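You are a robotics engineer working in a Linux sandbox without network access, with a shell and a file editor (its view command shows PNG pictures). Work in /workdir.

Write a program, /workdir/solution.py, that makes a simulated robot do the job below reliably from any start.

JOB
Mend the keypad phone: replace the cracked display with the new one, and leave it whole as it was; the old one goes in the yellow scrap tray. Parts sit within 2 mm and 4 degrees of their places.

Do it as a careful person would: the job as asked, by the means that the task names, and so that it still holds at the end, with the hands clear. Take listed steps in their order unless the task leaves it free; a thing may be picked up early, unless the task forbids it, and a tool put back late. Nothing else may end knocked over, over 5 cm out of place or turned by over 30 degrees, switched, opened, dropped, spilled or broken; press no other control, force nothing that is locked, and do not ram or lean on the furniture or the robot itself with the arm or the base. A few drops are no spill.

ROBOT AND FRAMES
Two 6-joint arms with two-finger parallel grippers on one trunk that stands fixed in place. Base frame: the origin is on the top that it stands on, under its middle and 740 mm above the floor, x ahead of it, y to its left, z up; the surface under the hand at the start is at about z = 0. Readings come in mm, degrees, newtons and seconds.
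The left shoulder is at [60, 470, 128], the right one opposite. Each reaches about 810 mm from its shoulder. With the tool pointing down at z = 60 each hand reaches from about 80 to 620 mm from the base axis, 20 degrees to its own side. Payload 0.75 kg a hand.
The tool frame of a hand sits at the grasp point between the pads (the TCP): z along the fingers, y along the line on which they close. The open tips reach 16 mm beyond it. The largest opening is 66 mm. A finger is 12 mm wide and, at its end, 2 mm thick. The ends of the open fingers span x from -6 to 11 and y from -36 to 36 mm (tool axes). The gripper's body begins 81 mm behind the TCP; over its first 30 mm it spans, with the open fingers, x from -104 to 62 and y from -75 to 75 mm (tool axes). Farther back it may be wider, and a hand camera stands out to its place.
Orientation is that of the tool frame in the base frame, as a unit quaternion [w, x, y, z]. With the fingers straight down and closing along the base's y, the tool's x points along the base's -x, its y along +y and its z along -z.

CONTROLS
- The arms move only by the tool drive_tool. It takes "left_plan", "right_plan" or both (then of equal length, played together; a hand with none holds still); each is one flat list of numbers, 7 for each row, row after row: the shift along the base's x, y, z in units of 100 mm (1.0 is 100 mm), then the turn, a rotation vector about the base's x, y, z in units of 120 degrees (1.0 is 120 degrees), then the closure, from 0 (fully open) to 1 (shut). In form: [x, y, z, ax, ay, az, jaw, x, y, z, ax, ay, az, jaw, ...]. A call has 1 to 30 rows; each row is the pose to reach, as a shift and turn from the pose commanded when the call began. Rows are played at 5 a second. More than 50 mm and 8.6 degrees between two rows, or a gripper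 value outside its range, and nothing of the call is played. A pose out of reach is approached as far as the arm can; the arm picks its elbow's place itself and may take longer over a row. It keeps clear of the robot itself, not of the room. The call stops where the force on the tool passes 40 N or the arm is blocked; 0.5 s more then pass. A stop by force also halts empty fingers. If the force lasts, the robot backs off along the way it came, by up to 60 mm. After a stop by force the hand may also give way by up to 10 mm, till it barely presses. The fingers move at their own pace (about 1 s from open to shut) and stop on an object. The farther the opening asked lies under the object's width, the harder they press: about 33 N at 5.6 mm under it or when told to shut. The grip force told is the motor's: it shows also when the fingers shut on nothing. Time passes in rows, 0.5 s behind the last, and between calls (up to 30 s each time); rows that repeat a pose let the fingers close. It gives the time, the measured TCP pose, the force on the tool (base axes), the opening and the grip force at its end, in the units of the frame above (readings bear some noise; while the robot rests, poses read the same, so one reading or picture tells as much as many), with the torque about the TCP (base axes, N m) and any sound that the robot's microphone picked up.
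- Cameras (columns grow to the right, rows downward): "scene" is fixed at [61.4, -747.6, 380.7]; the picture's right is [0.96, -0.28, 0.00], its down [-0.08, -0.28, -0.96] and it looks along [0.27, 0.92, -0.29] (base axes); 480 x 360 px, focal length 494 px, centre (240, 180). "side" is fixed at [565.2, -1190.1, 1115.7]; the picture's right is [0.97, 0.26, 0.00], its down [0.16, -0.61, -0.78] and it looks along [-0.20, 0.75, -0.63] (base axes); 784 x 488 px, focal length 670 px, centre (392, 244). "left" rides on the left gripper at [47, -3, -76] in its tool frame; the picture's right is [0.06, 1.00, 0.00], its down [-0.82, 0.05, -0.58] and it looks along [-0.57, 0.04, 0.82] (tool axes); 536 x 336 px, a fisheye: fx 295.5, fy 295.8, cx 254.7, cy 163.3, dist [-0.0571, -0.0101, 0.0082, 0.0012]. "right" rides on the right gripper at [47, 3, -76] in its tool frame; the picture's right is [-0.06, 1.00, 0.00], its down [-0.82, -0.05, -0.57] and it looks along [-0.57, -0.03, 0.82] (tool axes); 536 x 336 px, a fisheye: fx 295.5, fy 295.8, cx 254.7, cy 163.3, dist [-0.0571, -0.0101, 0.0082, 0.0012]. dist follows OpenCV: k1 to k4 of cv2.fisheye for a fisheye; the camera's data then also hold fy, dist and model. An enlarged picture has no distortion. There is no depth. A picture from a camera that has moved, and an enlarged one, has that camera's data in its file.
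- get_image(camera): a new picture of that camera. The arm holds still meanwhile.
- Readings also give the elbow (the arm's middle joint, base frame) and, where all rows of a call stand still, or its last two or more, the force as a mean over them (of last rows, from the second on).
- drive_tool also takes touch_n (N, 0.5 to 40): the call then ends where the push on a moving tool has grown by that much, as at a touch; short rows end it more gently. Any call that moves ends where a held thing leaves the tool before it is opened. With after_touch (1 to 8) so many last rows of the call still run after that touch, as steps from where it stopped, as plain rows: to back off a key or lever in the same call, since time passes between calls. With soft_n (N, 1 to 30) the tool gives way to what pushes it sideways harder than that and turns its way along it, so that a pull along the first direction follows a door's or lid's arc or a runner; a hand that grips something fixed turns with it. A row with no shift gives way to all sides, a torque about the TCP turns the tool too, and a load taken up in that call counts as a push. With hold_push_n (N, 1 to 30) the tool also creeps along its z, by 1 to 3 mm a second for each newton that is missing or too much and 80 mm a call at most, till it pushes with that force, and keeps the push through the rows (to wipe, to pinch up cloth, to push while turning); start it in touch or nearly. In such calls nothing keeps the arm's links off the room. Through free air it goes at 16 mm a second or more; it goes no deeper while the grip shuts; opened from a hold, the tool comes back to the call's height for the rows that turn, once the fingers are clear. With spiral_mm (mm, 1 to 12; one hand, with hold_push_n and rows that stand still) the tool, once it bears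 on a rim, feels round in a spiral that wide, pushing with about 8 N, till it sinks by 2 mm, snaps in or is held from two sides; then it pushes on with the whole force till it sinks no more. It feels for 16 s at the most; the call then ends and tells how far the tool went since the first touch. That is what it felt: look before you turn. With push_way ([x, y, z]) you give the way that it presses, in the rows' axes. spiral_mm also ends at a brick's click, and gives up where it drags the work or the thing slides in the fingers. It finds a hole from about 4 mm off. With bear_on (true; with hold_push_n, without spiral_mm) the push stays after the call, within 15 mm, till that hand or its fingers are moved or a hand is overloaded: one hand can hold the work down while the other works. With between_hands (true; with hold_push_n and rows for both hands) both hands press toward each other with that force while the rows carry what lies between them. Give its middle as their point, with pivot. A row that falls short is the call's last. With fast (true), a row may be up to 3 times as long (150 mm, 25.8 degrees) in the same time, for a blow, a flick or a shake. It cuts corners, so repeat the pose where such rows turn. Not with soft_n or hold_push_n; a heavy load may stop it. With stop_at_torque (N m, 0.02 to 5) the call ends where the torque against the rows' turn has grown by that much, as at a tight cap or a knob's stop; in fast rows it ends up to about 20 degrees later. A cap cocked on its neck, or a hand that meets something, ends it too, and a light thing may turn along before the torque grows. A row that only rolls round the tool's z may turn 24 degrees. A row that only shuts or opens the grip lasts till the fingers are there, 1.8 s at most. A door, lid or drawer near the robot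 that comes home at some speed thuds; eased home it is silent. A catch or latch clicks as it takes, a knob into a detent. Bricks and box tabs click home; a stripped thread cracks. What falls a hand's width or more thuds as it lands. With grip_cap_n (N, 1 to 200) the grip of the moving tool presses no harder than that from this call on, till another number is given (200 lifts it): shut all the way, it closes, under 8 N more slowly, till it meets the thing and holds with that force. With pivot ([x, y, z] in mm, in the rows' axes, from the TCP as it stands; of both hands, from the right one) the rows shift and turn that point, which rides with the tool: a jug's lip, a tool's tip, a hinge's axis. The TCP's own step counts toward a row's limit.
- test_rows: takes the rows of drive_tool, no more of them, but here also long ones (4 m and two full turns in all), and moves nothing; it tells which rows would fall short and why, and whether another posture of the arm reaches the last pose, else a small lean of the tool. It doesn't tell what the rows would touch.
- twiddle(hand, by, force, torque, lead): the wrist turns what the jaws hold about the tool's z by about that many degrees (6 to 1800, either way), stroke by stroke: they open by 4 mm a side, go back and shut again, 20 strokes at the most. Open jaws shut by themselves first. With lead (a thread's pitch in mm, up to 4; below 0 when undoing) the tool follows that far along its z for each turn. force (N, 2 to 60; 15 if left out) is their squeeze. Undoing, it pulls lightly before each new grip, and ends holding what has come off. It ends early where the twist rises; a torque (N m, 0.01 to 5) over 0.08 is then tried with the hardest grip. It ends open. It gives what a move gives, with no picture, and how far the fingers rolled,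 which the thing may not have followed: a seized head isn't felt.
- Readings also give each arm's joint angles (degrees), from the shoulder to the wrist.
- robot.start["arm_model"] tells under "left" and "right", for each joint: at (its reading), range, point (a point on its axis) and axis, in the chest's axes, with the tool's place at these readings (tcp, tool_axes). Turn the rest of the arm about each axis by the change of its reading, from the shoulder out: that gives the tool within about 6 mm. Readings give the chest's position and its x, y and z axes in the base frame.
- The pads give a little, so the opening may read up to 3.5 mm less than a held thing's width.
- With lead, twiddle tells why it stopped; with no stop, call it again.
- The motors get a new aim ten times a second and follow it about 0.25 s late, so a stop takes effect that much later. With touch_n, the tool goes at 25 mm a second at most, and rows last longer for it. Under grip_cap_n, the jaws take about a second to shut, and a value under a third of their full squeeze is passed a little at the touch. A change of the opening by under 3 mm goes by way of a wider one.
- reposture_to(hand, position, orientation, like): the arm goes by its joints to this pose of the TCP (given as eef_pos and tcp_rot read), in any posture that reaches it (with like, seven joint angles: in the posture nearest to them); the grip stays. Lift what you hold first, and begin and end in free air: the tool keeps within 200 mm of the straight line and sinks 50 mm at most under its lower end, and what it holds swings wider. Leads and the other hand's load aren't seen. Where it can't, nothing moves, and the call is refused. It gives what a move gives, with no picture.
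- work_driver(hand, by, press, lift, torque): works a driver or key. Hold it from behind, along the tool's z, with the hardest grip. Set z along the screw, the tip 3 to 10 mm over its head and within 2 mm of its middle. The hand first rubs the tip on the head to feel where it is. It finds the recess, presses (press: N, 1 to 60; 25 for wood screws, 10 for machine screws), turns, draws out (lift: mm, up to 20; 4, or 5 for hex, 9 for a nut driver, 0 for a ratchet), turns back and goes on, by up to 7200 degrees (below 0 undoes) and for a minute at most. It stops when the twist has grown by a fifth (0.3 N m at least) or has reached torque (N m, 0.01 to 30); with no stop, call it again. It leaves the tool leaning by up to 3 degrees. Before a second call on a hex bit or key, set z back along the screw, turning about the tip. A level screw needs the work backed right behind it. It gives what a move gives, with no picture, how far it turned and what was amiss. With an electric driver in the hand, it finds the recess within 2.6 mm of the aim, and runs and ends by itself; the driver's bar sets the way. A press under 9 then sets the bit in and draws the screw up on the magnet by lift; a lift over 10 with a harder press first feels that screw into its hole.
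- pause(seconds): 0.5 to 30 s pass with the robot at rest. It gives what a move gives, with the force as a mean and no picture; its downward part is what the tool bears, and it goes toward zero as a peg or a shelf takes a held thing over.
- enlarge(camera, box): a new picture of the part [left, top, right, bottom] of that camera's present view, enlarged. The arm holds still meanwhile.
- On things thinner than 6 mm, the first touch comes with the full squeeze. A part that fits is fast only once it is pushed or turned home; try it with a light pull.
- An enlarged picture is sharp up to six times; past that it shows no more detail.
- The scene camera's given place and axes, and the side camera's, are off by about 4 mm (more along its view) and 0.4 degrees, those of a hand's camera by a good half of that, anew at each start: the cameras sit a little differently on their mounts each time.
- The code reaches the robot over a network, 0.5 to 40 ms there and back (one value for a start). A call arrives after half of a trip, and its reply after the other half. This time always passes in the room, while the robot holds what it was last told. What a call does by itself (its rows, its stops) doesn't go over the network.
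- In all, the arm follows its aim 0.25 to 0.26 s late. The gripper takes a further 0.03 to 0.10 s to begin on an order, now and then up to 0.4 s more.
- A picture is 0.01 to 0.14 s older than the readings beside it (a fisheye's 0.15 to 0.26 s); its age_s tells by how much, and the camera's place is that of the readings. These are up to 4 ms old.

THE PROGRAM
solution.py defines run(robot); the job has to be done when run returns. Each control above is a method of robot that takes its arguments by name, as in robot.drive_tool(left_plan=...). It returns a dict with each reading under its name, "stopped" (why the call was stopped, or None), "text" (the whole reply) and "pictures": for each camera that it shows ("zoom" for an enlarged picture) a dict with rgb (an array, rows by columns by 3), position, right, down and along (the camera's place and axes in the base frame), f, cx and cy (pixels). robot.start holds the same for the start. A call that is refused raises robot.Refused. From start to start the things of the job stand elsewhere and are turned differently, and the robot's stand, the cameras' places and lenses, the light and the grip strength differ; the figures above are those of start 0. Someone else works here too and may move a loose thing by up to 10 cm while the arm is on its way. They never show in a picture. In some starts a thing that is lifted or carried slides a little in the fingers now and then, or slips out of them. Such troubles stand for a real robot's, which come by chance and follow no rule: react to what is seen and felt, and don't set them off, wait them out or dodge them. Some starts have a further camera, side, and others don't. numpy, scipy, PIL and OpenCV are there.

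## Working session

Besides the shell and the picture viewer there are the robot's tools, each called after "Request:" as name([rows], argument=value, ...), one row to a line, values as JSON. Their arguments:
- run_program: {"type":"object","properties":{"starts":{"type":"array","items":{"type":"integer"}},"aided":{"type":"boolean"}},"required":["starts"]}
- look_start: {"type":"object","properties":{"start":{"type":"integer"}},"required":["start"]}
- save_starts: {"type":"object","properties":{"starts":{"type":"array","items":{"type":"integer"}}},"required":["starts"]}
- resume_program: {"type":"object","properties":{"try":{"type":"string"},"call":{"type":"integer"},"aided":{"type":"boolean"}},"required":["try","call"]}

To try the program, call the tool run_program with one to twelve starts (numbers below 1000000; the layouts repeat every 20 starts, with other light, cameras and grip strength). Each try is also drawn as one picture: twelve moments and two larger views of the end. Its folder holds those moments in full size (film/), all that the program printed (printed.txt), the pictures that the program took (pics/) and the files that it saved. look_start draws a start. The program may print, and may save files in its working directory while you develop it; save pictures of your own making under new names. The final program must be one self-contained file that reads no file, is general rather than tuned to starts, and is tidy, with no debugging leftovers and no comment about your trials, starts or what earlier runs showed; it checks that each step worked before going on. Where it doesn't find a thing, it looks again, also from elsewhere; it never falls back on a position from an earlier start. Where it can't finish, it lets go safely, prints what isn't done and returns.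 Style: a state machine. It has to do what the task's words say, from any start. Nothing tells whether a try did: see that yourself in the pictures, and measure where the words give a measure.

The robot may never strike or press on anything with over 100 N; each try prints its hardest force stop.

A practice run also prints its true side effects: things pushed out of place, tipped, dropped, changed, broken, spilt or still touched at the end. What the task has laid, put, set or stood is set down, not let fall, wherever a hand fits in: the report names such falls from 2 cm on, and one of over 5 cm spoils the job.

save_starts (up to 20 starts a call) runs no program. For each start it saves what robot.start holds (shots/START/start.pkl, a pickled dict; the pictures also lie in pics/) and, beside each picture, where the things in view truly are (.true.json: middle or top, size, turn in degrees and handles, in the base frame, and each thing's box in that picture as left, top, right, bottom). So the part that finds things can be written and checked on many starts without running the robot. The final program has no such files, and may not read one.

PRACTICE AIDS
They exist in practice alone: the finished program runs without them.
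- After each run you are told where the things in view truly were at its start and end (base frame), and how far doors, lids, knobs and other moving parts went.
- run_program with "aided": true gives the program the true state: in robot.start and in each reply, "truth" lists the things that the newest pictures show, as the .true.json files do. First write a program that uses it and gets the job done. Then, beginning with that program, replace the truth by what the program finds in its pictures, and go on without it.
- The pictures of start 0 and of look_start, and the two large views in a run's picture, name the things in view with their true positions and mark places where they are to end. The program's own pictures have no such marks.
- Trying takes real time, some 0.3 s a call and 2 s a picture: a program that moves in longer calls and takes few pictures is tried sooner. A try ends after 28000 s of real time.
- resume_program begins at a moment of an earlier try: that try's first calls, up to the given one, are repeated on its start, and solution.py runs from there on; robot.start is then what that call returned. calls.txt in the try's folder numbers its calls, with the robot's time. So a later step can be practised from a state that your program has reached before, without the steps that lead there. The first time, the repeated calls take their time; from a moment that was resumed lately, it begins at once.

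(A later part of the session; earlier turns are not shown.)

```bash
cd /workdir && cat src/bb_shapes.py src/c_arm.py
```

```text
# ---------------------------------------------------------------------------
# The things of the job. Each frame lies in the middle of the thing's underside,
# with y toward the phone's camera end.
# ---------------------------------------------------------------------------

ANY, LIGHT, DARK = (0, 0, 0), (1, 0, 0), (0, 0, -1)
RED, GREEN, WARM, COOL, GOLD = (1, -1, 0), (0, 1, -1), (1, 0, -1), (-1, 0, 1), (1, 0, -0.3)


class Shape:
    """A thing's edges and the boxes that it fills, its base first.

    mark is the colour step that tells the thing from its like. A part also has a seat on the jig, with
    guides of height rim, and a grip: the ys for the fingertips, best first, and their lowest and highest z.
    room is the gap between it and an open finger. Parts that are carried as one have pieces: upper, lower.
    """

    def __init__(self, name, edges, boxes, mark=None, seat=None, rim=0.0, grip=None, pieces=()):
        self.name, self.edges, self.boxes, self.mark = name, edges, np.array(boxes, float), mark
        self.seat, self.rim, self.grip, self.pieces = seat, rim, grip, pieces
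        self.low, self.high = self.boxes[:, 0].min(0), self.boxes[:, 1].max(0)
        self.width = self.high[0] - self.low[0]
        self.room = 7.0 if self.high[1] > 40 else 4.5
        self.layers = [edges]

    def corners(self, matrix):
        return apply(matrix, [(x, y, z) for x in (self.low[0], self.high[0])
                              for y in (self.low[1], self.high[1]) for z in (self.low[2], self.high[2])])

    def hides(self, eye, points, margin):
        return np.any([behind(eye, points, low - margin, high + margin) for low, high in self.boxes], 0)

    def fills(self, points):
        return np.any([np.all((points > low) & (points < high), -1) for low, high in self.boxes], 0)

    def spans(self, points, margin=0.0):
        """Which points lie over or under the thing."""
        return np.all((points[..., :2] > self.low[:2] - margin) & (points[..., :2] < self.high[:2] + margin), -1)


def fourfold(xs, ys, zs):
    """A box and its mirror images across the x and y axes."""
    return [np.sort([(x * xs[0], y * ys[0], zs[0]), (x * xs[1], y * ys[1], zs[1])], axis=0)
            for x in (1, -1) for y in (1, -1)]


def box(half_width, ys, zs):
    return (-half_width, ys[0], zs[0]), (half_width, ys[1], zs[1])


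def make_jig():
    plate = rectangle((-42, 42), (-81.8, 81.8), 6.3, DARK, 7, 2.5, foot=0.3, bevel=1.0)
    arrow = np.array([(10.2, 78.9, 6.3), (-10.2, 78.9, 6.3), (0, 64.7, 6.3)])
    edges = plate.where(plate.outward[:, 1] < 0.5)
    for start, end in zip(arrow, np.roll(arrow, -1, 0)):
        way = (end - start) / size(end - start)
        edges += line(start + 1.5 * way, end - 1.5 * way, np.cross(way, (0, 0, 1)), WARM)
    for x in (1, -1):
        for y in (1, -1):
            edges += (line((28.35 * x, 50 * y, 24), (28.35 * x, 59.5 * y, 24), (x, 0, 0), LIGHT, 1.3)
                      + line((18 * x, 60.3 * y, 24), (27.5 * x, 60.3 * y, 24), (0, y, 0), LIGHT, 1.3)
                      + line((26.3 * x, 49.05 * y, 24), (27.7 * x, 49.05 * y, 24), (0, -y, 0), LIGHT, 0.6))
    return Shape("jig", edges, [box(24, (-56, 56), (20, 22)), box(28.4, (49, 60.3), (6, 20)),
                                box(28.4, (-60.3, -49), (6, 20))], WARM)


def make_display(name, dot):
    tab = rectangle((-11, 11), (-22, -14.05), 4, WARM, spacing=1.2)
    edges = (rectangle((-17.5, 17.5), (-22, 22), 4, ANY, 1.5) + tab.where(tab.outward[:, 1] > -0.5)
             + arc((-9, 14, 4), 5, dot, spacing=1.0))
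    return Shape(name, edges, [box(17.5, (-22, 22), (0, 4))], dot, flat(0, 26, 22), 1.7,
                 ((0, 6, -6, 12, -12), 0.2, 1.9))


def make_board():
    edges = (rectangle((-20.4, 20.4), (-49.9, 49.9), 1.2, GREEN, 1.9, foot=0)
             + rectangle((-11.7, 11.7), (20.05, 41.75), 5.9, LIGHT)
             + arc((0, 30.9, 6.2), 3.95, (-1, 0, 0), spacing=1.3))
    return Shape("circuit board", edges, [box(20.5, (-50, 50), (0, 1.2)), box(11.7, (20, 42), (0, 6))],
                 (-1, 0, 0), flat(0, 0, 26), 3.0, ((-12, -6, -18, 0, -24, 6, -30), -2.8, 0.2))


def make_frame():
    edges = (rectangle((-20.4, 20.4), (-32, 32), 1.3, ANY, 1.9, foot=0)
             + rectangle((-7, 7), (27.1, 31.7), 4.4, GOLD, spacing=1.0))
    return Shape("battery frame", edges,
                 [box(20.5, (-32, 32), (0, 1.3)), box(20, (9.5, 27), (0, 4.2)), box(20, (-31, -13), (0, 4.2))],
                 GOLD, flat(0, -17.6, 27.2), 1.8, ((14, 20, -18, -24), 0.5, 2.9))


def make_battery():
    band = rectangle((-17, 17), (19.85, 25.8), 5, COOL, 1.0, 1.3)
    edges = (rectangle((-17, 17), (-25.8, 19.85), 5, LIGHT, 1.5)
             + band.where((band.outward[:, 1] > -0.5) & (np.abs(band.points[:, 0]) > 7)))
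    return Shape("battery", edges, [box(17, (-26, 26), (0, 5))], COOL, flat(0, -19.6, 28.6), 2.8,
                 ((0, 4, -4, 10, -10, 16, -16), 0.5, 3.2))


def make_cover():
    edges = (rectangle((-24.05, 24.05), (-56.05, 56.05), 13.9, RED, 7.5, 2, foot=0.5, bevel=0.75)
             + arc((0, 30.9, 13.9), 6.05, (-1, 1, 0), spacing=1.3))
    return Shape("battery cover", edges, [box(24, (-56, 56), (0, 14))], (-1, 1, 0), flat(0, 0, 22), 6.5,
                 ((0, 8, -8, 16, -16), 3.5, 9.0))


def pile(name, upper, lower, uncovered):
    """Two parts that are carried as one; uncovered tells which edges of the lower one stay in view."""
    on_top = inverse(lower.seat) @ upper.seat
    shape = Shape(name, lower.edges.where(uncovered) + upper.edges.placed(on_top),
                  [*lower.boxes, *apply(on_top, upper.boxes)], None, lower.seat, lower.rim, lower.grip,
                  (upper, lower))
    shape.layers = [lower.edges.where(uncovered)] + [edges.placed(on_top) for edges in upper.layers]
    return shape


JIG, COVER, BOARD, FRAME, BATTERY = make_jig(), make_cover(), make_board(), make_frame(), make_battery()
OLD, NEW = make_display("cracked display", RED), make_display("new display", (-1, 1, 0))
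PACK = pile("frame with battery", BATTERY, FRAME, FRAME.edges.step.any(1))
STACK = pile("board with frame and battery", PACK, BOARD, BOARD.edges.points[:, 1] > 16)
TRAY = Shape("scrap tray", rectangle((-50, 50), (-65, 65), 24, WARM, 8, 3, foot=0, bevel=1.0),
             [box(50, (-65, 65), (0, 4))] + fourfold((46, 50), (0, 65), (0, 24))
             + fourfold((0, 50), (61, 65), (0, 24)))
FITTINGS = Shape("plate, keypad and guides", None,
                 [box(42, (-82, 82), (0, 6.3)), box(17.5, (-48, -2), (22, 26))]
                 + fourfold((18, 28.4), (49, 60.3), (20, 24)) + fourfold((16, 23), (44, 52), (22, 29)))


# ---------------------------------------------------------------------------
# One arm: its joints, their friction, and the camera on its hand
# ---------------------------------------------------------------------------

JOINTS = [0, 1, 3, 4, 5, 6]
USUAL_POSTURE = (55.0, 10.0, 100.0, 0.0, 70.0, -10.0)
USUAL_SAG, USUAL_SLACK = (0.0, 0.9, 0.45, 0.0, 0.2, 0.0), (0.33, 0.62, 0.42, 0.12, 0.07, 0.28)
OPENING = 66.0
TIP = np.array([4.2, 0.0, 16.0])
NEAR_VIEW, WIDE_VIEW, FULL_VIEW = (105, 0, 405, 300), (70, 0, 440, 336), (30, 0, 480, 336)


class Trouble(Exception):
    """Something that keeps the present step from being finished."""


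def hand(x, y, z):
    """The tool's pose with its fingertips at this point, closing along x, the camera toward +y."""
    return pose((x, y, z), [[0, 1, 0], [1, 0, 0], [0, 0, -1]]) @ pose(-TIP)


def finger_edges(opening):
    sides = []
    for side in (1, -1):
        def at(x, y, z):
            return x, side * (opening / 2 + y), z
        sides.append(line(at(8.0, 0, 16), at(0.5, 0, 16), (0, 0, 1), DARK, 1.0)
                     + line(at(-2.5, 0.26, 12), at(-19.0, 5.0, -34), (-1, 0, 0), DARK, 2.0)
                     + line(at(9.3, 3.4, 12.5), at(14.4, 14.05, -12), (1, 0, 0), DARK, 1.8))
    return sides[0] + sides[1]


def finger_bodies(opening):
    corners = np.array([(9.3, 0, 16), (-1.1, 0, 16), (8.6, 2, 16), (-23, 6.1, -45),
                        (-23, 120, -45), (19, 120, -33), (18.8, 23.2, -33)])
    return [(corners + (0, opening / 2, 0)) * (1, side, 1) for side in (1, -1)]


class Arm:
    """Drives the joints so that they come to rest where they are wanted, despite their friction.

    A joint that moved last in the direction s reads its aim + sag - s * slack; both are learnt from
    every move through free air. It truly stands at its reading + offset, which the camera reveals.
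    """

    def __init__(self, robot, side):
        self.robot, self.side = robot, side
        model, chest = robot.start["arm_model"][side], np.array(robot.start["chest position"], float)
        self.zero = np.array(model["at"], float)[JOINTS]
        self.limits = np.array(model["range"], float)[JOINTS]
        self.pivots = np.array(model["point"], float)[JOINTS] + chest
        self.axes = np.array(model["axis"], float)[JOINTS]
        self.axes /= np.linalg.norm(self.axes, axis=1)[:, None]
        self.home = pose(model["tcp"] + chest, Rotation.from_matrix(np.array(model["tool_axes"]).T).as_matrix())
        self.friction, self.doubt = np.c_[USUAL_SAG, USUAL_SLACK], np.tile(np.diag((0.1, 0.01, 0)), (6, 1, 1))
        self.offsets, self.shift, self.error = np.zeros(6), np.zeros(3), np.zeros(6)
        self.sounds, self.sightings = [], []
        self.take(robot.start)
        self.aim, self.jaw = self.first_aim(), 0.0
        self.mount = inverse(self.read) @ Picture(robot.start["pictures"][side]).camera

    def first_aim(self):
        """A hand that stands nearly square to the base's axes is aimed square to them, and hangs a little lower."""
        square = pose(self.read[:3, 3] + (0, 0, 6), np.round(self.read[:3, :3]))
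        if np.abs(square - self.read)[:3, :3].max() < 0.06:
            return self.joints_for(square, self.q)[0]
        return self.q - USUAL_SAG

    def take(self, reply):
        w, x, y, z = reply[self.side + "_tcp_rot"]
        told = pose(reply[self.side + "_eef_pos"], Rotation.from_quat((x, y, z, w)).as_matrix())
        self.q = self.joints_for(told, np.array(reply[self.side + "_joint angles"], float)[JOINTS])[0] + self.offsets
        self.force = np.array(reply[self.side + "_contact_force"], float)
        self.opening = float(reply[self.side + "_gripper_width"])
        self.stopped = reply.get("stopped")
        self.listen(reply)

    def listen(self, reply):
        for heard in re.findall(r"heard:(.*)", reply.get("text", "")):
            self.sounds += re.findall(r"[a-z]+", heard)

    @property
    def read(self):
        return self.forward(self.q)[0]

    @property
    def tool(self):
        """Where the tool is believed to be: where the joints put it, corrected by what the camera last saw."""
        return moved(self.read, self.error)

    @property
    def camera(self):
        return self.tool @ self.mount

    def correct(self, tool, spread):
        """Takes in where the camera shows the tool to be, within spread mm, and fits the offsets anew."""
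        self.sightings.append((self.q - self.offsets, tool, np.array((spread,) * 3 + (0.3,) * 3)))
        guess = np.r_[self.offsets, self.shift]
        trust = np.diag(1 / np.array((6, 0.7, 0.7, 2.5, 2, 2.5, 60, 60, 4)) ** 2)
        for _ in range(4):
            knowledge, pull = trust.copy(), -trust @ guess
            for readings, seen, noise in self.sightings[:-20][:20] + self.sightings[-20:]:
                model, slopes = self.forward(readings + guess[:6])
                slopes = np.c_[slopes, np.eye(6, 3)] / noise[:, None]
                miss = (gap(model, seen) - np.r_[guess[6:], 0, 0, 0]) / noise
                weight = 3 / max(size(miss), 3)
                knowledge, pull = knowledge + weight * slopes.T @ slopes, pull + weight * slopes.T @ miss
            guess += np.linalg.solve(knowledge, pull)
        self.q, self.offsets, self.shift = self.sightings[-1][0] + guess[:6], guess[:6], guess[6:]
        self.error = gap(self.read, tool)

    def forward(self, q):
        chain, axes, pivots = np.eye(4), [], []
        for axis, pivot, spin in zip(self.axes, self.pivots, turn(self.axes * (q - self.zero)[:, None])):
            axes.append(chain[:3, :3] @ axis)
            pivots.append(apply(chain, pivot))
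            chain = chain @ pose(pivot - spin @ pivot, spin)
        tool = chain @ self.home
        return tool, np.c_[np.radians(np.cross(axes, tool[:3, 3] - pivots)), axes].T

    def joints_for(self, target, q, bend=10):
        """The joints nearest q that give the tool this pose, and whether that posture is allowed.

        The elbow keeps some bend, and the upper arm does not lean back into the room behind the shoulder.
        """
        q, lean = np.array(q, float), min(q[1] - 0.2, -15.0)
        for _ in range(40):
            tool, slopes = self.forward(q)
            miss = gap(tool, target)
            if np.abs(miss).max() < 1e-3:
                inside = np.all(q > self.limits[:, 0] + 3) and np.all(q < self.limits[:, 1] - 3)
                return q, bool(inside and q[1] > lean and q[2] > bend)
            step = np.linalg.solve(slopes.T @ slopes + 1e-4 * np.eye(6), slopes.T @ miss)
            q += step * min(1.0, 15 / np.abs(step).max())
        return q, False

    def reaches(self, target):
        """Whether the tool can be there, with the gripper's body clear of the trunk."""
        q, allowed = self.joints_for(moved(target, -self.error), USUAL_POSTURE, 24)
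        ends = apply(self.forward(q - self.offsets)[0], [(62, 0, -76), (0, 0, 0), (-104, 0, -81)])
        return allowed and bool(np.all((np.hypot(ends[:, 0], ends[:, 1]) > 58) & (ends[:, 0] > 0)))

    def play(self, aims, **options):
        """Plays joint aims as rows, dividing steps too long for one; tells whether all were played."""
        fine, last = [], self.aim
        for aim in aims:
            step = gap(self.forward(last)[0], self.forward(aim)[0])
            count = int(max(size(step[:3]) / 42, size(step[3:]) / 7.5)) + 1
            fine += list(np.linspace(last, aim, count + 1)[1:])
            last = aim
        for first in range(0, len(fine), 30):
            start = self.forward(self.aim)[0]
            rows = [np.r_[gap(start, self.forward(aim)[0]) / ([100] * 3 + [120] * 3), self.jaw]
                    for aim in fine[first:first + 30]]
            self.take(self.robot.drive_tool(**{self.side + "_plan": np.concatenate(rows).tolist()}, **options))
            self.aim = fine[first + len(rows) - 1]
            if self.stopped:
                self.aim = self.aim_for(self.q)
                self.doubt[:, 2, 2] += 0.5
                return False
        return True

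    def load(self, q):
        """What each joint bears, against the usual: the shoulder's load grows with the reach."""
        return np.r_[1.0, size((self.forward(q)[0][:3, 3] - self.pivots[1])[:2]) / 430, np.ones(4)]

    def aim_for(self, q, directions=0):
        sag, slack = self.friction.T * self.load(q)
        return q - self.offsets - sag + directions * slack

    def learn(self, directions):
        """Shares out each moved joint's miss among its sag, its slack and, after a stop, its aim."""
        load, misses, self.aim = self.load(self.q), self.aim_for(self.q, directions) - self.aim, self.aim.copy()
        for joint in np.flatnonzero(directions):
            row = np.array([load[joint], -load[joint] * directions[joint], 1])
            doubt = self.doubt[joint] + np.diag((6e-4, 1e-4, 0))
            spread = np.sqrt(row @ doubt @ row + 0.04)
            gain = doubt @ row / spread ** 2
            change = gain * np.clip(misses[joint], -3 * spread, 3 * spread)
            self.friction[joint] += change[:2]
            self.aim[joint] += change[2]
            self.doubt[joint] = doubt - np.outer(gain, row @ doubt)
        self.friction[:, 1] = np.maximum(self.friction[:, 1], 0)

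    def go(self, *targets, pace=25.0, free=True, **options):
        """Moves the tool straight from target to target, pace mm a row, and slowly at the end."""
        path, here = [self.q], self.read
        for target in targets:
            goal = moved(target, -self.error)
            step = gap(here, goal)
            length = max(size(step[:3]), 4 * size(step[3:]), 1e-6)
            easing = [left for left in (12.0, 6.0, 3.0, 1.5, 0.5)
                      if left < min(length / 2, pace) and target is targets[-1]] + [0.0]
            count = int((length - easing[0]) / pace) + 1
            for mark in np.r_[np.linspace(0, length - easing[0], count + 1)[1:], length - np.array(easing[1:])]:
                q, reached = self.joints_for(moved(here, step * mark / length), path[-1])
                if not reached:
                    raise Trouble("a place is out of the arm's reach")
                path.append(q)
            here = goal
        aims, anchor, directions = [], path[0], np.zeros(6)
        for q in path[1:]:
            going = np.abs(q - anchor) > 0.07
            directions = np.where(going, np.sign(q - anchor), directions)
            anchor = np.where(going, q, anchor)
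            aims.append(self.aim_for(q, directions))
        done = self.play(aims + aims[-1:] * 2, **options)
        if done and free:
            self.learn(directions * ((path[-1] - path[0]) * directions > 0.3))
        return done

    def ease(self, depth):
        """Eases the aim back to this depth under where the tool stands, so that it presses no more than that."""
        q, _ = self.joints_for(raised(self.read, -depth), self.q)
        self.play(np.linspace(self.aim, self.aim_for(q), 5)[1:])

    def set_jaw(self, opening, **options):
        self.jaw = float(np.clip(1 - opening / OPENING, 0, 1))
        self.play([self.aim] * 3, **options)

    def photo(self, view=NEAR_VIEW, fingers=True):
        """An enlarged picture from the hand, with the fingers marked as covering."""
        reply = self.robot.enlarge(camera=self.side, box=list(view))
        self.listen(reply)
        picture = Picture(reply["pictures"]["zoom"])
        if fingers:
            picture.cover([apply(inverse(self.mount), body) for body in finger_bodies(self.opening)], 3)
        return picture

    def find_mount(self):
        """Finds where the camera truly sits on the hand, from the outline of the fingers."""
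        result = search(self.photo((100, 30, 410, 336), False), finger_edges(self.opening), inverse(self.mount),
                        (5, 5, 5, 0.3, 0.3, 0.3), x=(9, 1), y=(9, 1), z=(10, 2))
        if result.share > 0.6:
            self.mount = inverse(result.seen)
        return result.share > 0.6
```

```bash
cd /workdir && cat src/d_bench.py
```

```text
# ---------------------------------------------------------------------------
# What is known of the bench
# ---------------------------------------------------------------------------

HALF_TURN = flat(yaw=180)
LAYBY = 105.0


def tip_of(tool):
    return apply(tool, TIP)


def heading(tool):
    """The hand's yaw, counted so that the wrist's stop is never passed."""
    return wrap(yaw_of(tool @ inverse(hand(0, 0, 0))) - 25) + 25


def facing(place):
    """The half turn, or none, with which the wrist can line the hand up with a thing."""
    return np.eye(4) if -100 < heading(place @ hand(0, 0, 0)) < 150 else HALF_TURN


def level(place):
    return flat(*place[:3, 3], yaw_of(place))


def on_table(place):
    return flat(*place[:2, 3], 0, yaw_of(place))


def misfit(shape, place, goal):
    """How far the corners of a thing lie beside and above those of its goal, at the most."""
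    miss = shape.corners(inverse(goal) @ place) - shape.corners(np.eye(4))
    return float(np.abs(miss[::2, :2]).max()), float(miss[::2, 2].max())


class Bench:
    """Keeps the poses of the things, and measures them and the hand with the hand's camera."""

    def __init__(self, arm):
        self.arm = arm
        self.places = {}
        self.held, self.in_hand = None, None
        self.table_points, self.table_taken = None, None

    def seat_of(self, part):
        return self.places[JIG] @ part.seat

    def on_jig(self, place):
        """The middle of a thing at this place, in the jig's frame."""
        return apply(inverse(self.places[JIG]), place[:3, 3])

    def obstacles(self, part):
        return [(other, at) for other, at in self.places.items() if other is not part] + [(FITTINGS, self.places[JIG])]

    def visible(self, shape, edges, place):
        """Those of the edges of a thing at this place that no other thing hides."""
        eye = self.arm.camera[:3, 3]
        points = apply(place, edges.seen_from(apply(inverse(place), eye))) + (0, 0, 0.5)
        hidden = np.zeros(len(points), bool)
        for other, back in ((other, inverse(at)) for other, at in self.places.items()):
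            if other is JIG or (other is not shape and (shape is JIG or other is self.held)):
                hidden |= other.hides(apply(back, eye), apply(back, points), np.array((0.6, 0.6, 0)))
        return edges.where(~hidden) if (~hidden).sum() > 20 else edges

    def fit_layers(self, picture, shape, seen):
        """Fits the layers of a pile singly, since they have some play on one another."""
        return [fit(picture, self.visible(shape, edges, self.arm.camera @ seen), seen, seen, (2, 2, 0.3, 0.3, 0.3, 2))
                for edges in shape.layers]

    def measure(self, picture, shape, place, sigma, blur=2.5, **spans):
        """The fit of a thing near this place, with the pose that it gives; spans widen the search."""
        seen, edges = inverse(self.arm.camera) @ place, self.visible(shape, shape.edges, place)
        if spans:
            result = search(picture, edges, seen, sigma, blur, **spans)
        else:
            result = fit(picture, edges, seen, seen, sigma)
        if shape.pieces:
            layers = self.fit_layers(picture, shape, result.seen)
            result = Fit(result.seen, *np.hstack([(layer.visible, layer.hits) for layer in layers]))
        elif shape.mark:
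            marked = result.visible & np.all(edges.step == shape.mark, axis=1)
            result.marks = int(result.hits[marked].sum())
            if result.marks < 0.4 * marked.sum() - 3:
                result.found, result.share = 0, 0.0
        return result, self.arm.camera @ result.seen

    def look(self, view=NEAR_VIEW):
        """Takes a picture, and from it corrects the poses of the held part and of the hand."""
        arm, picture = self.arm, self.arm.photo(view)
        if self.held:
            self.places[self.held] = arm.tool @ self.in_hand
            result, place = self.measure(picture, self.held, self.places[self.held], (0.5, 3, 2, 3, 0.7, 0.7))
            if result.share < 0.7:
                wide = self.measure(picture, self.held, self.places[self.held], (0.5, 3, 3, 4, 1, 1),
                                    y=(12, 0.75), z=(8, 1), rx=(24, 3))
                result, place = max((result, place), wide, key=lambda pair: pair[0].found)
            if result.share > 0.5:
                self.in_hand, self.places[self.held] = inverse(arm.tool) @ place, place
        if arm.sightings and np.all(np.abs(self.on_jig(arm.tool) - (0, 15, 0)) < (75, 80, 140)):
            self.sight_jig(picture)
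        return picture

    def sight_jig(self, picture):
        """Corrects the hand's pose by the jig in the picture; tells whether that showed well enough."""
        arm, jig = self.arm, self.places[JIG]
        result, _ = self.measure(picture, JIG, jig, (2, 2, 2, 0.7, 0.7, 0.7), x=(4, 0.5), y=(3, 0.5))
        if result.share < 0.75 and not self.held:
            _, rough = self.measure(picture, JIG, jig, (3, 3, 4, 1, 1, 1), 3.5,
                                    x=(14, 1), y=(14, 1), z=(5, 5), rz=(3, 1.5))
            result, _ = self.measure(picture, JIG, rough, (3, 3, 3, 1, 1, 1))
        surprise = size(offset(inverse(arm.camera) @ jig, result.seen)[:3])
        if result.share < 0.7 or result.found < 45 + (6 * surprise if len(arm.sightings) > 2 else 0):
            return False
        arm.correct(jig @ inverse(result.seen) @ inverse(arm.mount), size(result.seen[:3, 3]) / 250)
        if self.held:
            self.places[self.held] = arm.tool @ self.in_hand
        return True

    def confirm(self, picture, shape):
        """Finds a thing again near its last place; tells whether it is there."""
        sigma, depth = ((4, 4, 0.7, 0.5, 0.5, 3), 0) if shape is TRAY else ((4, 4, 4, 3, 3, 3), 8)
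        result, place = self.measure(picture, shape, self.places[shape], sigma)
        if result.share < 0.8:
            _, rough = self.measure(picture, shape, self.places[shape], sigma, 3.0,
                                    x=(20, 1.3), y=(20, 1.3), z=(depth, 4), rz=(10, 2.5))
            wide = self.measure(picture, shape, rough, sigma)
            result, place = max((result, place), wide, key=lambda pair: pair[0].found)
        if result.share > (0.8 if shape is TRAY else 0.62) and result.found > 30:
            self.places[shape] = on_table(place) if shape is TRAY else place
            return True
        return False

    def is_whole(self, picture, shape, play):
        """Whether the layers of a pile still lie on one another, within this play, as they do in the phone."""
        if not shape.pieces:
            return True
        seen = inverse(self.arm.camera) @ self.places[shape]
        fits = self.fit_layers(picture, shape, seen)
        shifts = np.concatenate([apply(inverse(seen) @ result.seen, edges.points) - edges.points
                                 for result, edges in zip(fits, shape.layers)])
        return min(result.share for result in fits) > 0.4 and np.ptp(shifts[:, :2], axis=0).max() < play

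    def spot(self, picture, shape, planes, radius):
        """Looks for a thing that lies on or near one of the planes; tells whether it was found."""
        camera, (depth, sway) = self.arm.camera, {TRAY: (0.5, 0.5), JIG: (8, 1.5)}.get(shape, (8, 10))
        sigma = (8, 8, 1.5 * depth, sway, sway, 4)
        guesses = [guess for plane in planes
                   for guess in hunt(picture, shape.edges, inverse(camera) @ plane, radius, 4)]
        results = []
        for _, seen in sorted(guesses, key=lambda guess: -guess[0])[:6]:
            for place in (camera @ seen, camera @ seen @ HALF_TURN):
                _, place = self.measure(picture, shape, place, sigma, x=(4, 1), y=(4, 1), z=(depth, 4), rz=(4, 2))
                result, place = self.measure(picture, shape, place, sigma)
                if result.share > 0.6 and -15 < place[2, 3] < 45 and (result.marks > 6 or not shape.mark):
                    results.append((result.found * result.share + 3 * result.marks, len(results), place))
        if not results or max(results)[0] < 0.3 * len(shape.edges.points):
            return False
        place = max(results)[2]
        self.places[shape] = on_table(place) if shape is TRAY else level(place) if shape is JIG else place
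        return True

    def lies_on(self, upper, lower):
        """Whether one thing reaches over the base of another."""
        (x0, y0, _), (x1, y1, top) = upper.boxes[0]
        points = [(x, y, top) for x in np.linspace(x0, x1, 9) for y in np.linspace(y0, y1, 19)]
        points = apply(inverse(self.places[lower]) @ self.places[upper], points)
        over = points[lower.spans(points)]
        return len(over) > 0 and over[:, 2].mean() > lower.boxes[0, 1, 2]

    def floor(self, part, place, y, inner, outer):
        """The lowest z in the part's frame that fingertips reach, at this y and between these half openings."""
        x, side, along, z = np.meshgrid(np.arange(inner, outer + 12), (1, -1), np.arange(-11.0, 12, 2),
                                        np.arange(-6, 26, 0.5), indexing="ij")
        points = apply(place, np.stack([x * side, y + along, z], -1))
        solid = points[..., 2] < 0
        for other, at in self.obstacles(part):
            solid |= other.fills(apply(inverse(at), points))
        taper = np.maximum(np.maximum((x - outer - 2) / 0.43, (np.abs(along) - 6) / 0.3), 0)
        return float(np.max(z + 0.25 - taper, where=solid, initial=-6.0))

    def table_hues(self, picture, place, radius, cell):
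        """The points of the table round a place, their hues, and which of them the held part leaves in view."""
        back = inverse(self.arm.camera)
        if self.held:
            picture.cover([self.held.corners(back @ self.places[self.held])], 4)
        points, view, shown = plan_view(picture, back @ place, radius, cell)
        view = cv2.GaussianBlur(view, (0, 0), 0.8)
        return points, view / (view.sum(-1, keepdims=True) + 1), shown

    def map_table(self):
        """Looks where the table round the jig is bare (0) and where it is taken (1)."""
        self.table_points, hue, shown = self.table_hues(self.look(FULL_VIEW), self.places[JIG], 190, 3.0)
        if self.table_taken is None:
            self.table_taken = np.full(shown.shape, 0.005)
        usual = np.median(hue[shown & (self.table_taken < 1) & (self.table_points[..., 1] > -80)], axis=0)
        self.table_taken[shown] = (np.linalg.norm(hue - usual, axis=-1) > 0.1)[shown]

    def free_place(self, part):
        """A place beside the jig, crosswise to it, where the table is bare and the hand can work."""
        taken, points = self.table_taken.copy(), apply(self.places[JIG], self.table_points)
        for other, at in self.obstacles(part):
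            taken[other.spans(apply(inverse(at), points), 2)] = 1
        offers = []
        for x in (-LAYBY, LAYBY):
            for y in range(-70, 141, 10):
                place = self.places[JIG] @ flat(x, y, 0, 90)
                under = part.spans(apply(inverse(place), points), np.array((10, 1)))
                tools = [place @ hand(-5, y_hand, 60) for y_hand in (part.grip[0][0] - 5, part.high[1] - 18)]
                if all(self.arm.reaches(tool) for tool in tools):
                    best_y = 70 if part is COVER else 0
                    offers.append((abs(y - best_y) + 20 * (x > 0) + 8000 * taken[under].mean(), len(offers), place))
        if not offers or min(offers)[0] > 800:
            raise Trouble("there is no free place for the " + part.name)
        return min(offers)[2]

    def ways_out(self, part):
        """Shifts that bring a part clear of the other things, the best first: down its slope if it leans."""
        place = self.places[part]
        points = apply(level(place), [(x, y, 0) for x in np.linspace(part.low[0] - 12, part.high[0] + 12, 15)
                                      for y in np.linspace(part.low[1], part.high[1], 15)])

        def cost(shift):
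            swept = np.concatenate([points + shift * share for share in (0.25, 0.5, 1)])
            return sum(other.spans(apply(inverse(at), swept)).mean()
                       for other, at in self.obstacles(part)) - 0.01 * shift @ place[:3, 2]
        return sorted((turn((0, 0, yaw)) @ (45, 0, 0) for yaw in range(0, 360, 30)), key=cost)

    def is_over_tray(self, picture):
        """Whether the tray's yellow floor shows on all sides of the held part."""
        points, hue, shown = self.table_hues(picture, flat(*self.places[self.held][:2, 3], 4), 30, 2.0)
        hue = hue[shown & (np.linalg.norm(points, axis=-1) < 30)]
        return len(hue) == 0 or np.mean(hue[:, 0] > hue[:, 2] + 0.1) > 0.9
```

```bash
cd /workdir && cat src/e_job.py
```

```text
# ---------------------------------------------------------------------------
# The job: a state machine that carries one part after another to its goal
# ---------------------------------------------------------------------------

ASIDE, SCRAP, HOME = "aside", "scrap", "home"
CATCHES = {STACK: 1, PACK: 1, FRAME: 1, COVER: 2}
CLEAR_HEIGHT, GRIP_FORCE, SETBACKS = 58.0, 30.0, 20
LOOKOUTS = [(300, 290, 190), (270, 160, 190), (360, 400, 170), (390, 250, 170), (190, 190, 170),
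            (330, 80, 150), (190, 70, 150)]


class Job:
    """Each state is a method that returns the next state."""

    def __init__(self, robot):
        self.robot, self.arm = robot, Arm(robot, "left")
        self.bench = Bench(self.arm)
        self.places = self.bench.places
        self.to_fit, self.fitted = [NEW, STACK, COVER], []
        self.scrapped, self.tray_checked = False, False
        self.lost, self.loose_on_top = {}, []
        self.part, self.purpose, self.goal = None, None, None
        self.catches, self.setbacks, self.fumbles, self.misfits = 2, 0, 0, 0

    def run(self):
        state = self.make_room
        while state:
            try:
                state = state()
            except Exception as trouble:
                print("Setback:", trouble)
                self.setbacks += 1
                state = self.recover if self.setbacks <= SETBACKS else self.give_up

    # Moves

    def move(self, *targets, **options):
        arm, part = self.arm, self.bench.held
        done = arm.go(*targets, **options)
        if part and not self.grips(part):
            self.lost[part], self.bench.held = arm.tool @ self.bench.in_hand, None
            del self.places[part]
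            raise Trouble("the %s left the fingers" % part.name)
        if not done:
            raise Trouble("the arm was stopped: %s" % arm.stopped)

    def grips(self, part):
        return -3.6 < self.arm.opening - part.width < 1.0

    def rise(self, height):
        """Lifts the fingertips to this height: straight up, or inward too at the end of the arm's reach."""
        tool = self.arm.tool
        lift, inward = height - tip_of(tool)[2], np.array(LOOKOUTS[1][:2]) - tool[:2, 3]
        if lift > 3:
            tools = [pose((*(slant * lift * inward / size(inward)), lift)) @ tool for slant in (0, 0.25, 0.6)]
            self.move(next((tool for tool in tools if self.arm.reaches(tool)), tools[-1]), pace=8, free=False)

    def cross(self, *targets, pace=25.0):
        """Goes through the targets, turning the wrist the way round that its stops allow."""
        swing = heading(targets[0]) - heading(self.arm.tool)
        if abs(swing) > 150:
            self.move(moved(self.arm.tool, np.array((0, 0, 0, 0, 0, swing / 2))), pace=pace)
        self.move(*targets, pace=pace)

    def travel(self, target, height=CLEAR_HEIGHT, pace=28.0):
        """Goes up, across with the fingertips no lower than this, and down to the target."""
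        step = gap(self.arm.tool, target)
        if size(step[:2]) > 5 or abs(step[5]) > 10:
            self.rise(height)
            if tip_of(target)[2] < height - 3:
                self.cross(raised(target, height - tip_of(target)[2]), pace=pace)
        self.cross(target, pace=pace)

    def way_to(self, goal):
        """The places on the way of the held part, which crosses the jig's edge along its length.

        Should it slip there, it tips over its end, and its sides stay free for the fingers.
        """
        here, there = (self.bench.on_jig(place) for place in (self.places[self.part], goal))
        sides = [0 if JIG.spans(point) else int(np.sign(point[0])) for point in (here, there)]
        if self.part in (OLD, NEW):
            stations = [flat(0, 105)] if sides.count(0) == 1 else []
        elif sides[0] != sides[1]:
            stations = [flat(side * LAYBY, 0, 0, 90) for side in dict.fromkeys((sides[0], 0, sides[1]))]
        else:
            stations = []
        return [self.places[JIG] @ station for station in stations] + [goal]

    def carry(self, goal):
        """Carries the held part, just clear of the phone, to above its goal."""
        bench, height = self.bench, 36.0 if self.part in (OLD, NEW) else 41.0
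        lowest = self.part.corners(self.places[self.part])[:, 2].min()
        way = [level(self.places[self.part])] + self.way_to(goal)
        tools = [flat(*place[:2, 3], height, yaw_of(place)) @ inverse(bench.in_hand) for place in way]
        if tilt_of(self.places[self.part]) > 5:
            self.move(raised(self.arm.tool, max(18 - lowest, 1)), pace=5, free=False)
        self.move(tools[0], pace=8, free=False)
        self.cross(*tools[1:], pace=22)

    def touch_down(self, target, depths=(2, 5, 8, 11)):
        """Aims ever deeper under the target until the hand no longer follows."""
        reached = -np.inf
        for depth in depths:
            self.move(target @ flat(z=depth), pace=3, free=False)
            before, reached = reached, offset(target, self.arm.tool)[2]
            if reached < before + 0.8 and reached < depth - 2:
                break

    def release(self):
        self.arm.ease(3.0 if self.purpose == HOME else 0.0)
        part, self.bench.held = self.bench.held, None
        self.places[part] = self.arm.tool @ self.bench.in_hand
        self.arm.set_jaw(part.width + 2 * part.room)
        self.move(raised(self.arm.tool, 25), pace=5, free=False)

    def put_down(self):
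        """Lowers what is between the fingers onto whatever is under it, and lets go."""
        arm, part = self.arm, self.bench.held
        if part:
            self.lost[part], self.bench.held = arm.tool @ self.bench.in_hand, None
            del self.places[part]
        self.touch_down(arm.tool, range(4, int(tip_of(arm.tool)[2]) + 12, 4))
        arm.ease(0.0)
        arm.set_jaw(arm.opening + 8)

    # Finding things

    def view(self, shape):
        """Goes where the hand's camera has the thing in full view, and takes a picture."""
        place = level(self.places[shape])
        if shape is TRAY:
            place = flat(*place[:3, 3])
        height = max(shape.high[2] + 32, CLEAR_HEIGHT - place[2, 3])
        tools = [place @ facing(place) @ hand(0, y, height + up)
                 for y, up in ((shape.high[1] - 18, 0), (shape.high[1] - 35, 30), (0, 45))]
        self.travel(next((tool for tool in tools if self.arm.reaches(tool)), tools[0]))
        return self.bench.look()

    def seek_near(self, shape, last):
        """Looks round the place where a thing last was; it may have fallen there and lie aslant."""
        spin = level(last) @ facing(last)
        for along, back, yaw in ((0, 45, 0), (0, 35, -90), (-60, 45, 0), (60, 45, 0), (0, 35, 90)):
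            centre = flat(*apply(spin, (0, along, 0))[:2], 0, yaw_of(spin))
            tool = centre @ flat(yaw=yaw) @ hand(0, back, 100)
            if self.arm.reaches(tool) and -100 < heading(tool) < 150:
                self.travel(tool)
                planes = [raised(centre, z) for z in (1, 14, 27)]
                planes += [raised(centre, z) @ pose(axes=turn((pitch, 0, 0)))
                           for z in (0, 14, 28) for pitch in (-22, 22, -45, 45)]
                if self.bench.spot(self.bench.look(WIDE_VIEW), shape, planes[:1 if shape is TRAY else None], 60):
                    return True
        return False

    def seek(self, shape):
        """Looks for a thing: first round where it last was, then from one lookout after another."""
        last = self.places.pop(shape, self.lost.get(shape))
        if last is not None:
            self.lost[shape] = last
        self.arm.set_jaw(OPENING)
        found = last is not None and self.seek_near(shape, last)
        for x, y, z in LOOKOUTS:
            if not found:
                self.travel(hand(x, y, z), 100, 35)
                planes = [flat(x, y - 90, floor) for floor in ((0,) if shape in (JIG, TRAY) else (2, 18))]
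                found = self.bench.spot(self.bench.look(WIDE_VIEW), shape, planes, 0.6 * z + 55)
        if not found:
            raise Trouble("the %s was not found" % shape.name)
        self.lost.pop(shape, None)

    def measure(self, shape):
        """Measures a thing from close by; tells whether it lies, whole, about where it was expected."""
        for _ in range(3):
            before, picture = self.places[shape], self.view(shape)
            if not self.bench.confirm(picture, shape):
                return False
            if misfit(shape, self.places[shape], before)[0] < 8:
                break
        return self.bench.is_whole(picture, shape, 1.8)

    def locate(self, shape):
        """Measures a thing, seeking it if it is not where it was; tells whether it is still in one piece."""
        if shape in self.places and self.measure(shape):
            return True
        if not shape.pieces:
            self.seek(shape)
            if not self.measure(shape):
                self.lost[shape] = self.places.pop(shape)
                raise Trouble("the %s could not be measured" % shape.name)
            return True
        last = self.lost[shape] = self.places.pop(shape, self.lost.get(shape))
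        self.lost[BATTERY] = last @ inverse(shape.seat) @ BATTERY.seat
        try:
            self.locate(BATTERY)
        finally:
            self.lost.pop(BATTERY, None)
        del self.lost[shape]
        self.places[shape] = self.places.pop(BATTERY) @ inverse(BATTERY.seat) @ shape.seat
        whole = self.measure(shape)
        while not whole:
            shape = self.split(shape)
            if not shape.pieces or self.measure(shape):
                break
        return whole

    def split(self, shape):
        """From now on the pieces of a pile are handled singly; the upper one is to be lifted off first."""
        upper, lower = shape.pieces
        index = self.to_fit.index(shape)
        self.to_fit[index:index + 1] = [lower, upper]
        self.lost[lower] = self.places.pop(shape)
        self.places[upper] = self.lost[lower] @ inverse(shape.seat) @ upper.seat
        self.loose_on_top = [upper]
        return upper

    # Judging

    def is_fast(self, part):
        """Whether the part's catch, if it has one, was heard to take: the frame's first, then the cover's."""
        while self.arm.sounds:
            self.catches = np.clip(self.catches + {"snap": 1, "pop": -1}.get(self.arm.sounds.pop(0), 0), 0, 2)
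        return self.catches >= CATCHES.get(part, 0)

    def has_arrived(self):
        place = self.places[self.part]
        if self.purpose == SCRAP:
            middle = apply(inverse(self.places[TRAY]), place[:3, 3])
            return bool(TRAY.spans(middle, -12)) and middle[2] < 16
        beside, above = misfit(self.part, place, self.goal)
        return self.purpose == HOME and beside < 1.3 and above < 1.3

    def topmost(self, thing):
        """The part that has to be lifted first to lay this thing free, or else the thing itself."""
        for _ in self.to_fit:
            thing = next((part for part in reversed(self.to_fit) if part is not thing and part in self.places
                          and thing in self.places and self.bench.lies_on(part, thing)), thing)
        return thing

    def choose_grip(self, part, spin):
        """The part's pose as the hand faces it, and the y, lowest z and highest z for the fingertips there.

        Where the two heights are the same, the fingertips rest on what lies under the part.
        """
        place = (level(self.places[part]) if tilt_of(self.places[part]) < 3 else self.places[part]) @ spin
        (ys, lowest, highest), half, offers = part.grip, part.width / 2, []
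        for y in np.array(ys) * spin[1, 1]:
            swept = self.bench.floor(part, place, y, half - 0.5, half + part.room)
            offers.append((max(swept, highest - 1.0, 0.5), len(offers), y, swept))
        _, _, y, swept = min(offers)
        floor = self.bench.floor(part, place, y, half + part.room - 0.5, half + part.room)
        if floor > max(min(lowest, 0) - 1.0, swept - 0.6) and floor > lowest - 1.5:
            return place, y, floor, floor
        return place, y, min(max(lowest, swept + 0.3), highest - 1.0), highest

    # States

    def make_room(self):
        other = Arm(self.robot, "right")
        other.go(pose((320, -330, 250), other.read[:3, :3]), pace=35)
        return self.find_jig

    def find_jig(self):
        arm, places = self.arm, self.places
        places.clear()
        arm.sightings.clear()
        arm.set_jaw(OPENING)
        for lookout in LOOKOUTS:
            self.travel(hand(*lookout), 100, 35)
            if arm.find_mount():
                break
        self.seek(JIG)
        places[COVER] = self.bench.seat_of(COVER)
        self.travel(places[JIG] @ hand(0, 62, 90))
        if not self.bench.confirm(arm.photo(), JIG):
            raise Trouble("the jig could not be measured")
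        seen = inverse(arm.camera) @ places[JIG]
        places[JIG] = on_table(places[JIG])
        arm.correct(places[JIG] @ inverse(seen) @ inverse(arm.mount), 1.0)
        places.update({part: self.bench.seat_of(part) for part in (OLD, STACK, COVER)})
        for yaw, back, height in ((0, 30, 60), (90, 70, 80)):
            self.travel(places[JIG] @ flat(yaw=yaw) @ hand(0, back, height))
            if not self.bench.sight_jig(arm.photo()):
                raise Trouble("the jig could not be measured")
        return self.plan

    def plan(self):
        """Chooses the next part and its purpose: what lies in the way is laid aside first."""
        while any(not self.is_fast(part) for part in self.fitted):
            self.to_fit.insert(0, self.fitted.pop())
        if not self.to_fit and self.scrapped:
            if self.tray_checked:
                return self.withdraw
            self.scrapped, self.tray_checked = False, True
        missing = [part for part in (*reversed(self.to_fit), OLD) if part in self.lost]
        if missing and not self.loose_on_top:
            self.locate(missing[0])
            return self.plan
        wanted = self.to_fit[0] if self.scrapped else OLD
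        in_the_way = self.loose_on_top + [part for part in reversed(self.to_fit) if part is not wanted
                                          and part in self.places and self.bench.lies_on(part, JIG)]
        self.part = self.topmost(in_the_way[0] if in_the_way else wanted)
        self.purpose = ASIDE if self.part is not wanted or in_the_way else HOME if self.scrapped else SCRAP
        return self.find_goal

    def find_goal(self):
        bench = self.bench
        self.arm.set_jaw(OPENING)
        if self.purpose == ASIDE:
            side = -1
            for _ in range(2):
                self.travel(self.places[JIG] @ hand(45 * side, 135, 190))
                bench.map_table()
                self.goal = bench.free_place(self.part)
                if bench.on_jig(self.goal)[0] * side > 0:
                    break
                side = -side
        elif self.purpose == SCRAP:
            self.locate(TRAY)
            self.goal = flat(*self.places[TRAY][:2, 3], 4, yaw_of(self.places[JIG]))
        else:
            self.goal = bench.seat_of(self.part)
        return self.find_part

    def find_part(self):
        if not self.locate(self.part):
            return self.plan
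        if self.has_arrived():
            return self.finish
        astray = misfit(self.part, self.places[self.part], self.bench.seat_of(self.part))[0] > 4
        hemmed_in = self.choose_grip(self.part, np.eye(4))[2] > self.part.grip[2] + 2
        return self.drag if astray and (hemmed_in or self.fumbles > 1) else self.pick

    def drag(self):
        """Where the fingers find no room beside a part, they press on its top and draw it out into the open."""
        arm, part, place = self.arm, self.part, self.places[self.part]
        height = max(high[2] for low, high in part.boxes if low[1] < -5 < high[1])
        start = flat(*apply(place, (0, -5, height)), yaw_of(place @ facing(place))) @ hand(0, 0, 0)
        shift = next((shift for shift in self.bench.ways_out(part) if arm.reaches(pose(shift) @ start)), np.zeros(3))
        self.fumbles = 0
        arm.set_jaw(0, grip_cap_n=10)
        self.travel(raised(start, 10))
        self.touch_down(start)
        for share in np.linspace(0.2, 1, 5):
            self.move(raised(pose(share * shift) @ start, gap(start, arm.tool)[2] - 6), pace=4, free=False)
        self.places[part] = flat(*(place[:2, 3] + gap(start, arm.tool)[:2]), 0, yaw_of(place))
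        arm.ease(0.0)
        self.rise(CLEAR_HEIGHT)
        return self.plan

    def reach_for(self, part, spin):
        """Lines the open fingers up over the part, then lowers them beside it; tells where they got to."""
        arm, bench = self.arm, self.bench
        place, y, _, highest = self.choose_grip(part, spin)
        hover = max(part.boxes[0, 1, 2], highest + 5) + 6
        self.travel(place @ hand(0, y, hover))
        trim = 0.0
        for attempt in range(7):
            if not bench.confirm(bench.look(), part):
                raise Trouble("the %s is no longer where it was" % part.name)
            place, y, lowest, highest = self.choose_grip(part, spin)
            target, leeway = place @ hand(0, y, (lowest + highest) / 2), 0.15 * attempt
            if np.all(np.abs(tip_of(inverse(place) @ arm.tool)[:2] - (0, y)) < (2.0 + leeway, 4.0)):
                if lowest == highest:
                    self.touch_down(target)
                    leeway += 1.2
                else:
                    self.move(raised(target, trim), pace=4, free=False)
                    trim = np.clip(trim - 0.6 * gap(target, arm.tool)[2], -2, 2)
                x, y, z = tip_of(inverse(place) @ arm.tool)
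                if abs(x) < 1.6 + leeway and lowest - leeway < z < highest + leeway:
                    return hand(0, y, z)
                self.move(arm.tool @ flat(z=z - hover), pace=4, free=False)
            else:
                self.move(place @ hand(0, y, hover), pace=4)
        raise Trouble("the fingers did not get down beside the " + part.name)

    def pick(self):
        arm, bench, part = self.arm, self.bench, self.part
        spin, self.fumbles = facing(self.places[part]), self.fumbles + 1
        arm.set_jaw(part.width + 2 * part.room)
        grip = self.reach_for(part, spin)
        arm.set_jaw(0, grip_cap_n=GRIP_FORCE)
        if not self.grips(part):
            raise Trouble("the fingers did not close on the " + part.name)
        bench.held, bench.in_hand = part, inverse(grip) @ spin
        self.move(raised(arm.tool, 20 if part is COVER else 14), pace=3, free=False)
        picture, self.fumbles = bench.look(), 0
        if part in CATCHES and self.is_fast(part):
            self.catches = CATCHES[part] - 1
        if not bench.is_whole(picture, part, 3.0):
            self.put_down()
            raise Trouble("the %s came apart" % part.name)
        if self.purpose == HOME and spin is HALF_TURN:
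            self.purpose, self.goal = ASIDE, bench.free_place(part)
        return self.fit_in if self.purpose == HOME else self.lay

    def lay(self):
        if self.purpose == SCRAP and heading(self.goal @ inverse(self.bench.in_hand)) > 150:
            self.goal = self.goal @ HALF_TURN
        self.carry(self.goal)
        picture = self.bench.look()
        if self.purpose == SCRAP and not self.bench.is_over_tray(picture):
            raise Trouble("the tray is no longer where it was")
        target = self.goal @ inverse(self.bench.in_hand)
        self.move(raised(target, 12), pace=8)
        self.touch_down(target)
        self.release()
        self.loose_on_top = [part for part in self.loose_on_top if part is not self.part]
        return self.check

    def line_up(self):
        """Brings the held part to stand just over its seat; tells whether it does."""
        bench, part, trim = self.bench, self.part, np.zeros(6)
        for attempt in range(6):
            self.move(moved(raised(self.goal, part.rim + 6.5) @ inverse(bench.in_hand), trim), pace=4)
            if not bench.is_whole(bench.look(), part, 3.0):
                raise Trouble("the %s came apart" % part.name)
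            if misfit(part, self.places[part], self.goal)[0] < 1.2 + 0.15 * attempt:
                return True
            trim = np.clip(-0.3 * gap(self.goal, self.places[part]) * (1, 1, 0, 0, 0, 1), -0.6, 0.6)
        return False

    def sink(self):
        """Sets the held part on its guides and slides it lightly toward the seat; tells whether it sank in."""
        bench, part = self.bench, self.part
        seated, trim = self.goal @ inverse(bench.in_hand), np.array((0, 0, part.rim - 3.0, 0, 0, 0))
        for attempt in range(9):
            self.move(moved(seated, trim), pace=2, free=False)
            bench.look()
            if part is COVER and not self.is_fast(FRAME):
                raise Trouble("the catch of the battery frame came undone")
            beside, above = misfit(part, self.places[part], self.goal)
            if beside < 0.8 and above < max(part.rim - 2, 2) or max(beside, above) < 1.0:
                return True
            if part in CATCHES and self.is_fast(part):
                return True
            miss = gap(self.goal, self.places[part])
            entered = miss[2] < part.rim - 2.5
            if beside > 2.5 or miss[2] > part.rim + 1.5 or (attempt > 3 and not entered):
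                break
            trim = np.clip(trim - 0.7 * miss * (1, 1, 0, 0, 0, 1), -2.5, 2.5)
            trim[2] = miss[2] - (7.0 if entered and beside < 0.8 else 3.0)
        self.move(raised(self.arm.tool, 10), pace=4, free=False)
        return False

    def fit_in(self):
        self.carry(self.goal)
        for _ in range(6):
            if self.line_up() and self.sink():
                return self.push
        self.misfits += 1
        raise Trouble("the %s did not go into its seat" % self.part.name)

    def push(self):
        """Pushes straight down, harder and harder, until the catch takes, and lets go."""
        seated = raised(self.arm.tool, -gap(self.goal, self.places[self.part])[2])
        for depth in (4, 8, 12):
            if not self.is_fast(self.part):
                self.move(raised(seated, -depth), pace=3, free=False)
        self.release()
        return self.check

    def press(self):
        """Presses the seated part home with shut fingers; a cover that then lies flush is fast."""
        part = self.part
        top = self.goal @ hand(0, -12 * (part is STACK), 1.3 if part is FRAME else part.high[2])
        self.arm.set_jaw(0, grip_cap_n=10)
        self.travel(raised(top, 10))
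        for depth in (5, 10, 16, 22):
            if not self.is_fast(part):
                self.move(raised(top, -depth), pace=3, free=False)
        self.move(raised(top, 25), pace=5, free=False)
        if part is COVER and self.is_fast(FRAME) and not self.is_fast(COVER):
            self.arm.set_jaw(OPENING)
            self.catches += self.measure(COVER) and gap(self.goal, self.places[COVER])[2] < 0.5
        if self.is_fast(part):
            return self.check
        self.misfits, self.loose_on_top = self.misfits + 1, [part]
        raise Trouble("the catch of the %s did not take" % part.name)

    def check(self):
        self.arm.set_jaw(OPENING)
        if not self.locate(self.part):
            return self.plan
        if self.has_arrived():
            return self.finish
        if self.purpose == ASIDE:
            return self.doubt if self.misfits > 1 else self.plan
        self.misfits += self.purpose == HOME
        raise Trouble("the %s does not lie in its place" % self.part.name)

    def finish(self):
        if not self.is_fast(self.part):
            return self.press
        if self.purpose == SCRAP:
            self.scrapped = True
        else:
            self.fitted.append(self.to_fit.pop(0))
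        self.misfits = 0
        return self.plan

    def doubt(self):
        """A part would not go in: a pile is taken apart, and the part under it is looked at again."""
        self.misfits = 0
        if self.part.pieces:
            self.split(self.part)
        if self.fitted:
            self.to_fit.insert(0, self.fitted.pop())
        return self.plan

    def recover(self):
        """Lays aside what the hand still holds, or else gets the fingers clear; then plans afresh."""
        arm = self.arm
        if self.bench.held and self.purpose != ASIDE:
            self.purpose = ASIDE
            self.move(raised(arm.tool, 8), pace=4, free=False)
            self.bench.map_table()
            self.goal = self.bench.free_place(self.part)
            return self.lay
        if arm.jaw == 1 and arm.opening > 3:
            self.put_down()
        self.rise(CLEAR_HEIGHT)
        return self.plan if self.part else self.find_jig

    def give_up(self):
        if not self.scrapped:
            print("Not done: the cracked display is not known to be in the scrap tray.")
        for part in self.to_fit:
            print("Not done: the %s is not fitted." % part.name)
        try:
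            if self.arm.jaw == 1 and self.arm.opening > 3:
                self.put_down()
            self.withdraw()
        except Exception as trouble:
            print("The hand could not be withdrawn:", trouble)

    def withdraw(self):
        self.rise(140)


def run(robot):
    Job(robot).run()
```

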